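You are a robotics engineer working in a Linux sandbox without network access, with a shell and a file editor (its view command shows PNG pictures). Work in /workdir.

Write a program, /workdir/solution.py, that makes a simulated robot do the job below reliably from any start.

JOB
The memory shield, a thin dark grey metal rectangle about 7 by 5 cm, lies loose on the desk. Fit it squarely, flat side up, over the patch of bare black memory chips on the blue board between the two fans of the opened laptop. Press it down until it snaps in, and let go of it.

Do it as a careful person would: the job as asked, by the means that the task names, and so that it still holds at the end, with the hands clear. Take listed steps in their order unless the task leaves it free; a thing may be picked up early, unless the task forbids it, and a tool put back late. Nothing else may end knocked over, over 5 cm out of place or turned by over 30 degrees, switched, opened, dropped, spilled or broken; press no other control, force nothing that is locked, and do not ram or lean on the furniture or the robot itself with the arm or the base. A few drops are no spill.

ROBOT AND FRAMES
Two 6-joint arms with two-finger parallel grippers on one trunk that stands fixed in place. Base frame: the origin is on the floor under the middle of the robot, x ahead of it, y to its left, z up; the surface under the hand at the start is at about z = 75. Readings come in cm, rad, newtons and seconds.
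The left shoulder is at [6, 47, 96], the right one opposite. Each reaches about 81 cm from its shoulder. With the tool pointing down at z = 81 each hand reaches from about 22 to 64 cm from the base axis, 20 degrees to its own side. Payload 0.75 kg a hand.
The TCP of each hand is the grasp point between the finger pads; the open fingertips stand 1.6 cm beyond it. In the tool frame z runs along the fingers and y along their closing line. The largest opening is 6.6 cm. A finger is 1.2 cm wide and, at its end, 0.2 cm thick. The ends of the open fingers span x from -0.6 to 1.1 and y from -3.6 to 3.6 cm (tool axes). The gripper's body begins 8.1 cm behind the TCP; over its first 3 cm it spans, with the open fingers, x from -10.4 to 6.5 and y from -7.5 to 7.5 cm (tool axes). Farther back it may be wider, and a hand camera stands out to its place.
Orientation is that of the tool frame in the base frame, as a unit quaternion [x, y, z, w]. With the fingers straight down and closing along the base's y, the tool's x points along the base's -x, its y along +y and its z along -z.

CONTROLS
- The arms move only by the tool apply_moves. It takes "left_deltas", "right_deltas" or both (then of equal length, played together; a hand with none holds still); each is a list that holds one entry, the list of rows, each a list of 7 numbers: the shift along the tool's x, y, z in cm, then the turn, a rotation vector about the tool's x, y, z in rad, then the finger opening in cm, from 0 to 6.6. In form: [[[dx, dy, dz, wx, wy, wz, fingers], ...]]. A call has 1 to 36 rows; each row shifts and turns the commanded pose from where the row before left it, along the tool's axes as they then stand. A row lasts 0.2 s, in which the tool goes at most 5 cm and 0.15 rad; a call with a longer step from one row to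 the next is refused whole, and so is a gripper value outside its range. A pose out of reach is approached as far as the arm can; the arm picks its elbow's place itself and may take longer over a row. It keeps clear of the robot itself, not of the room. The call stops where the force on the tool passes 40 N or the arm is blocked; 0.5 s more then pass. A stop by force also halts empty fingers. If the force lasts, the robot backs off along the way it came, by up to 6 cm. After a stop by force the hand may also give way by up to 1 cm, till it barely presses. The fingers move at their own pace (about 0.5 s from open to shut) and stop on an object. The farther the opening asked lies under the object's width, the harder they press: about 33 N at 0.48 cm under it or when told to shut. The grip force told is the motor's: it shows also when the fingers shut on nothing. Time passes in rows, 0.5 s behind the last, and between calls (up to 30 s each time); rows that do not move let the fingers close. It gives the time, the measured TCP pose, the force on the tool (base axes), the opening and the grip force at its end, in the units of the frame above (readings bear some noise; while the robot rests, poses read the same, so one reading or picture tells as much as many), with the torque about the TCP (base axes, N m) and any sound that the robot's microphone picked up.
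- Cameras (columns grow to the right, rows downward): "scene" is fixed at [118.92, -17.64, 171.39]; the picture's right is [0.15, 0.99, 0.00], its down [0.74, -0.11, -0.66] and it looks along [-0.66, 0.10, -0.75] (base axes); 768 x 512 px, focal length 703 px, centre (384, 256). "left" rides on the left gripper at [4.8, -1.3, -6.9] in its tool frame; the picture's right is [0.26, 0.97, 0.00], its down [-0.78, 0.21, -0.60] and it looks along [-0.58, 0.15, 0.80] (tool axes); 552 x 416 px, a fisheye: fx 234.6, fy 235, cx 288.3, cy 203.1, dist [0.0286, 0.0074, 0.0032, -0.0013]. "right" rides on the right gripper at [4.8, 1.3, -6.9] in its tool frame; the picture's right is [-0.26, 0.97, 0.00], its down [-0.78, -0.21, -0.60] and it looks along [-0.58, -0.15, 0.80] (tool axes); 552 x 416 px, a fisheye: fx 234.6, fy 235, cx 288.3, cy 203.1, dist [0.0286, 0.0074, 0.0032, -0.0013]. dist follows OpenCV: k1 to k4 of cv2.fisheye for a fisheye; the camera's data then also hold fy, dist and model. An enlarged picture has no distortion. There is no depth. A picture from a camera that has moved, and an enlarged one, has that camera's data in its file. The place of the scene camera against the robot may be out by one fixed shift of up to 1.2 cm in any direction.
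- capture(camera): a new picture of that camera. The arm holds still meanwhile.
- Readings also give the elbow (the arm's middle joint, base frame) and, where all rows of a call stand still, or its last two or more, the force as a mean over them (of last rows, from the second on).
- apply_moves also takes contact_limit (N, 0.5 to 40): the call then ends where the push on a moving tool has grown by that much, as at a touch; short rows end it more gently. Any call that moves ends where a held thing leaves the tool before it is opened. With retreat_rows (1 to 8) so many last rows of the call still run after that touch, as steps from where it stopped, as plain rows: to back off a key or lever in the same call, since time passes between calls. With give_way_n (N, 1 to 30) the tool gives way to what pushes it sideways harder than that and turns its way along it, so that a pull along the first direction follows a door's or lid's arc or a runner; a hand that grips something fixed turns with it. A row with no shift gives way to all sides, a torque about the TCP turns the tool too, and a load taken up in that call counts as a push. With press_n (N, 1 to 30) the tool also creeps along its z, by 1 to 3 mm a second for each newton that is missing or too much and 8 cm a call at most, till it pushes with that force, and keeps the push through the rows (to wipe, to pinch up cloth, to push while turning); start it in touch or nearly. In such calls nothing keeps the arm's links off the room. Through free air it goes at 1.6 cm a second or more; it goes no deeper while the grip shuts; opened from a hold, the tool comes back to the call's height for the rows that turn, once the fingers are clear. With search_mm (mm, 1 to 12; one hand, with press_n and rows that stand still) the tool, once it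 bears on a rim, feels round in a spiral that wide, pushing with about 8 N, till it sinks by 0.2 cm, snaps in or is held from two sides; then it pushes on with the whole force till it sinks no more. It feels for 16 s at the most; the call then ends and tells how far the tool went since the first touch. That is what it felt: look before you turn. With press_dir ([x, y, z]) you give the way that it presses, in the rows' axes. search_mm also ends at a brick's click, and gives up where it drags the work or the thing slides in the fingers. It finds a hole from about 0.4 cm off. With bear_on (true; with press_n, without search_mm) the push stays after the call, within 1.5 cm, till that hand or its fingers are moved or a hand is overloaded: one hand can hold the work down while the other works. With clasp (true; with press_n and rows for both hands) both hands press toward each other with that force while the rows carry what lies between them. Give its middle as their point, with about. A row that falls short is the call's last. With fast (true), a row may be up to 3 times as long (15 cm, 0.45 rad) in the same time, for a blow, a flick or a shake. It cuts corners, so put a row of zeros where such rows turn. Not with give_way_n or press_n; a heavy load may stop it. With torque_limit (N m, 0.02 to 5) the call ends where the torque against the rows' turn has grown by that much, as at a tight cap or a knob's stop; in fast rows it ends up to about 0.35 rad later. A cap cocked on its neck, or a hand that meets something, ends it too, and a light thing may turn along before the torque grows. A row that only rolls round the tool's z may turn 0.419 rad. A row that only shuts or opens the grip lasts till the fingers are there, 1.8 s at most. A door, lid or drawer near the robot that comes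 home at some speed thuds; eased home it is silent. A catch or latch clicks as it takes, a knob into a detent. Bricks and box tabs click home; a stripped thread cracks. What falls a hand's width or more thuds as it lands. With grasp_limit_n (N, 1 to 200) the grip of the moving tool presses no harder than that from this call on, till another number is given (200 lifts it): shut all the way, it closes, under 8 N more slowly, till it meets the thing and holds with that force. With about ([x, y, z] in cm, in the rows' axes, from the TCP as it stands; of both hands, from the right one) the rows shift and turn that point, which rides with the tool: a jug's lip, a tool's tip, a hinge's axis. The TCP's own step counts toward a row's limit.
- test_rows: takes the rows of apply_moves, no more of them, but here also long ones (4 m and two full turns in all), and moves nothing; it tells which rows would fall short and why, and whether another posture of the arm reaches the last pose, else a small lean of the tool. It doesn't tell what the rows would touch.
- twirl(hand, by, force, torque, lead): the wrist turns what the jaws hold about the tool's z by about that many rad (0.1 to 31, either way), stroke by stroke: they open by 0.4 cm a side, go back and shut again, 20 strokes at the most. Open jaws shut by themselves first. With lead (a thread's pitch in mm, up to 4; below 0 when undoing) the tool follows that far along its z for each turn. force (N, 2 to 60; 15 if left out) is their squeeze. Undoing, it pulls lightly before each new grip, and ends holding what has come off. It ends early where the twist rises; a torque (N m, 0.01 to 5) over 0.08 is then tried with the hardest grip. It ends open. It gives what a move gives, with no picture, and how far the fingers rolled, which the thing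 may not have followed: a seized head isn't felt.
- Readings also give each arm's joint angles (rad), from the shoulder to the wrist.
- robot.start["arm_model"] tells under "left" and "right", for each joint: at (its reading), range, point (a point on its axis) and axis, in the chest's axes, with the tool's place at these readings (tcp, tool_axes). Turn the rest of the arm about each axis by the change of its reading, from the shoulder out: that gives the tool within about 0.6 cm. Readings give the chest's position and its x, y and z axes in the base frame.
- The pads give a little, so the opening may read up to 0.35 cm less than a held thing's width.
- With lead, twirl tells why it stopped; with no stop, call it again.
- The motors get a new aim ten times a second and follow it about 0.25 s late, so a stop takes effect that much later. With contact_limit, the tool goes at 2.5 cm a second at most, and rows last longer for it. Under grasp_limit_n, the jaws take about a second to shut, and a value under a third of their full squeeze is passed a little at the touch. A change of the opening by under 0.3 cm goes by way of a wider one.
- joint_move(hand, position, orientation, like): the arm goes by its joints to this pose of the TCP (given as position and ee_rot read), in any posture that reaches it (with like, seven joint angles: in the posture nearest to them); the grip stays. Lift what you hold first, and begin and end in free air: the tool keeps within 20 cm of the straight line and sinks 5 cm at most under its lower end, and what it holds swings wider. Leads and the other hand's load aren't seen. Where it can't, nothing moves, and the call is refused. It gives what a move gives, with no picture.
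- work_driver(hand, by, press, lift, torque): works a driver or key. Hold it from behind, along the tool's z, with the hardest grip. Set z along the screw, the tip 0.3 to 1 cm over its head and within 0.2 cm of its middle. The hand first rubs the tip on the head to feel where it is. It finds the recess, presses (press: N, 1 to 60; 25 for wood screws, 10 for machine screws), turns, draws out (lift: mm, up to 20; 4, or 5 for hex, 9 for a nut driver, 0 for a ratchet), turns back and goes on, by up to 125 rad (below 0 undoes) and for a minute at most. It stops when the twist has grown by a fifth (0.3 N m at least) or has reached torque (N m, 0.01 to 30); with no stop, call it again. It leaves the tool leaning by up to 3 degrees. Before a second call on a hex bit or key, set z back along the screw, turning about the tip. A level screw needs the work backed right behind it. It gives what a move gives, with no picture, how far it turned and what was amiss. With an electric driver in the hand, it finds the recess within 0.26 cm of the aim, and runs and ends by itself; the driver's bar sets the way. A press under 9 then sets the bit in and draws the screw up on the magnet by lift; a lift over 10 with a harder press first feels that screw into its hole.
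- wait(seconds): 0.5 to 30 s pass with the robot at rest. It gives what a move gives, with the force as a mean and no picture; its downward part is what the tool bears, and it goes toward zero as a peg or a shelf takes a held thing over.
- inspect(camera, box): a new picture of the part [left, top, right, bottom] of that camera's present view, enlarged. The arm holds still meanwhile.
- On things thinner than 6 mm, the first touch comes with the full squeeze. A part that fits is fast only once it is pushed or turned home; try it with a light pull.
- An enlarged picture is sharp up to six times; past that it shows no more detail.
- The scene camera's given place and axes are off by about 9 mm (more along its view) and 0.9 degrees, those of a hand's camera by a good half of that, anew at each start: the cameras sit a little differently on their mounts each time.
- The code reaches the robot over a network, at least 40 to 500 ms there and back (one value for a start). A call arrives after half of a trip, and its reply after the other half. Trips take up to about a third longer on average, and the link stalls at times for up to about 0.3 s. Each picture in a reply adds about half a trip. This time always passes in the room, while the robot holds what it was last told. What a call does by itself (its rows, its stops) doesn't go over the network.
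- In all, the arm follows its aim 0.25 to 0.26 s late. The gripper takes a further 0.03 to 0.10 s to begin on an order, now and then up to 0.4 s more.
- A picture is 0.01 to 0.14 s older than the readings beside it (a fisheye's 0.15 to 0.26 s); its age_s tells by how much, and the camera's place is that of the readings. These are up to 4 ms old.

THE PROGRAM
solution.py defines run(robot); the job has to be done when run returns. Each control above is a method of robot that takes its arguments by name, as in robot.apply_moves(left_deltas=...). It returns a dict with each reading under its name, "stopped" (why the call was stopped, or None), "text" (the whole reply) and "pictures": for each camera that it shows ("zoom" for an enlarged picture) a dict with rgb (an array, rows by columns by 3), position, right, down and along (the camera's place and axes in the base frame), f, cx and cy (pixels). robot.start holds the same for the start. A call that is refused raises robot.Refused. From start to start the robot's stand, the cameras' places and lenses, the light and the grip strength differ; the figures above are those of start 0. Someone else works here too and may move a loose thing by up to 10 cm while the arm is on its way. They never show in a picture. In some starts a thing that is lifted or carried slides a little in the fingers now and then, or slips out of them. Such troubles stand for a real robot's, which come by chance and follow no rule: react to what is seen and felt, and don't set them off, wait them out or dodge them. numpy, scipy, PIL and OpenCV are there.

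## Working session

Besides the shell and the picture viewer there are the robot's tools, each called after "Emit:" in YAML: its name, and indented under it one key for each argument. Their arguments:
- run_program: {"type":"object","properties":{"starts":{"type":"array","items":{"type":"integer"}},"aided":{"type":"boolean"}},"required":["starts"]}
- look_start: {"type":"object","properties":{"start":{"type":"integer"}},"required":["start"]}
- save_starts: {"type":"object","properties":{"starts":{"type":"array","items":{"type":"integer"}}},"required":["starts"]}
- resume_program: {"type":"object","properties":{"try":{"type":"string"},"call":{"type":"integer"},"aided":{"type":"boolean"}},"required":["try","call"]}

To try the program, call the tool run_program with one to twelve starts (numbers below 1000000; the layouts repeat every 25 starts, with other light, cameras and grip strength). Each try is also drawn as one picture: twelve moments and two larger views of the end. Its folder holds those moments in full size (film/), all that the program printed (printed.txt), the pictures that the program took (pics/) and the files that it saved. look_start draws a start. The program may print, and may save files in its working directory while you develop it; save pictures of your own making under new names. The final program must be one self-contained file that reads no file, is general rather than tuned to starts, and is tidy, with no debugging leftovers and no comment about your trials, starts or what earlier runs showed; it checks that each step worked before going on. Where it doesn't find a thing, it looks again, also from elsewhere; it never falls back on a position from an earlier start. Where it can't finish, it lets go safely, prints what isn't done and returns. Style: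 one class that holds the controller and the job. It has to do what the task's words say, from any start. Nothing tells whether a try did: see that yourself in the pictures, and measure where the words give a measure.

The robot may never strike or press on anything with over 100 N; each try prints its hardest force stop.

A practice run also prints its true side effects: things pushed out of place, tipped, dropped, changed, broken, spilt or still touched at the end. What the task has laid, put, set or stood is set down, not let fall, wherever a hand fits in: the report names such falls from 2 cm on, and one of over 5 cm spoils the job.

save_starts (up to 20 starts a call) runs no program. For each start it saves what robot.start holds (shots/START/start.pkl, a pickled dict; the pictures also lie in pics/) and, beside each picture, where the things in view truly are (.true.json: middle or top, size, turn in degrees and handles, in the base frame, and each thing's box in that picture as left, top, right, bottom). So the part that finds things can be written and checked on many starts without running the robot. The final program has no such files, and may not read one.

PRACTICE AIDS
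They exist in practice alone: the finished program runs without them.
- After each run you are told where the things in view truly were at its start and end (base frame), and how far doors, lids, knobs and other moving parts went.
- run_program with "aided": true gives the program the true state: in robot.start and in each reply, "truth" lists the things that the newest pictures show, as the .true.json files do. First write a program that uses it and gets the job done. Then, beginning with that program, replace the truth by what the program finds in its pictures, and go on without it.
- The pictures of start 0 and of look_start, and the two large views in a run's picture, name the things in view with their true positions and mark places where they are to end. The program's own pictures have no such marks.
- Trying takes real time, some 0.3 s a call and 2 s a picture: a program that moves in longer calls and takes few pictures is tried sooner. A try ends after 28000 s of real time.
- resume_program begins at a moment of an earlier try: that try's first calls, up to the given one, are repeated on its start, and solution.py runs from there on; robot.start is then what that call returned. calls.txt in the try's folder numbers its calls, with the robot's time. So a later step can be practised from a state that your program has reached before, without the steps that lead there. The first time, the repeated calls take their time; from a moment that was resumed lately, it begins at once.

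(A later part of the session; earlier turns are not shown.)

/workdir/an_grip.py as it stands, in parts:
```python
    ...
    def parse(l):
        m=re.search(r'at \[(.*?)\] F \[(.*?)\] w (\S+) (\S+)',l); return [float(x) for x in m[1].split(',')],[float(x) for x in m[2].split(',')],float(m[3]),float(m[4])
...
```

```bash
cd /workdir && cmp solution.py final.py && echo same && python3 -c "import ast;t=ast.parse(open('solution.py').read());print([ (type(n).__name__, n.name) for n in t.body if hasattr(n,'name')])" && wc -l solution.py && grep -nE "open\(|truth|imwrite|pickle|np\.load|np\.save" solution.py; sed -n 1,40p solution.py
```

```text
same
[('FunctionDef', 'pose'), ('FunctionDef', 'apply'), ('FunctionDef', 'turn_of'), ('FunctionDef', 'yaw_of'), ('FunctionDef', 'above'), ('FunctionDef', 'line'), ('FunctionDef', 'rows_through'), ('FunctionDef', 'camera_pose'), ('FunctionDef', 'project'), ('FunctionDef', 'sample'), ('FunctionDef', 'top_view'), ('FunctionDef', 'blueness'), ('FunctionDef', 'turned'), ('FunctionDef', 'best_places'), ('FunctionDef', 'search_seat'), ('FunctionDef', 'outline'), ('FunctionDef', 'fit_edges'), ('FunctionDef', 'fit_seat'), ('FunctionDef', 'shades'), ('FunctionDef', 'search_shield'), ('FunctionDef', 'trace_side'), ('FunctionDef', 'fit_shield'), ('FunctionDef', 'board_map'), ('FunctionDef', 'learn_board'), ('FunctionDef', 'match_patch'), ('FunctionDef', 'fit_board'), ('ClassDef', 'ShieldFitter'), ('FunctionDef', 'run')]
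787 solution.py
"""Fit the memory shield over the laptop's memory chips and press it until it snaps in.

Lengths are in cm, angles in rad, poses are 4 x 4 matrices. The seat's frame lies on the board in the
middle of the chips, x away from the laptop's hinge; the shield's frame lies in the middle of its top.
The right hand does the work, and its camera measures the shield against the board at every step.
"""
from contextlib import suppress
from itertools import product

import cv2
import numpy as np
from numpy.linalg import inv
from scipy.ndimage import gaussian_filter1d, maximum_filter1d
from scipy.optimize import least_squares, lsq_linear
from scipy.spatial.transform import Rotation

# The desk, the shield, and the board with the laptop's rim beside it
DESK_Z = 75.0
BOARD_HEIGHT = 1.13
SHIELD = np.array([3.915, 7.07, 0.41])
CHIP = np.array([1.187, 1.142, 0.11])
CHIP_CENTRES = [(i * 1.581, j * 1.492) for i in (-0.5, 0.5) for j in (-1.5, -0.5, 0.5, 1.5)]
SEATED_HEIGHT = 0.47
RIM_BACK, RIM_FRONT, RIM_HEIGHT = -3.0, -2.0, 0.5

# The arm and the hand
JOINTS = [0, 1, 3, 4, 5, 6]
SHOULDER_SLACK = 0.06
LEAN = np.radians(10)
MOST_TILT = 0.35
WIDE, ASTRIDE, RELEASE, GRIP, PRESS, PUSH = 6.6, 5.0, 4.6, 3.2, 2.2, 1.2
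DOWN = np.array([0, 0, -1, 0, 0, 0.0])
ATTEMPTS = 10

# The pictures
SIDES = np.array([[1, 0, 0], [-1, 0, 0], [0, 1, 0], [0, -1, 0]], float)
MAP_SCALE, MAP_HALF, PATCH = 40, np.array([5, 11]), 14


# Poses
```

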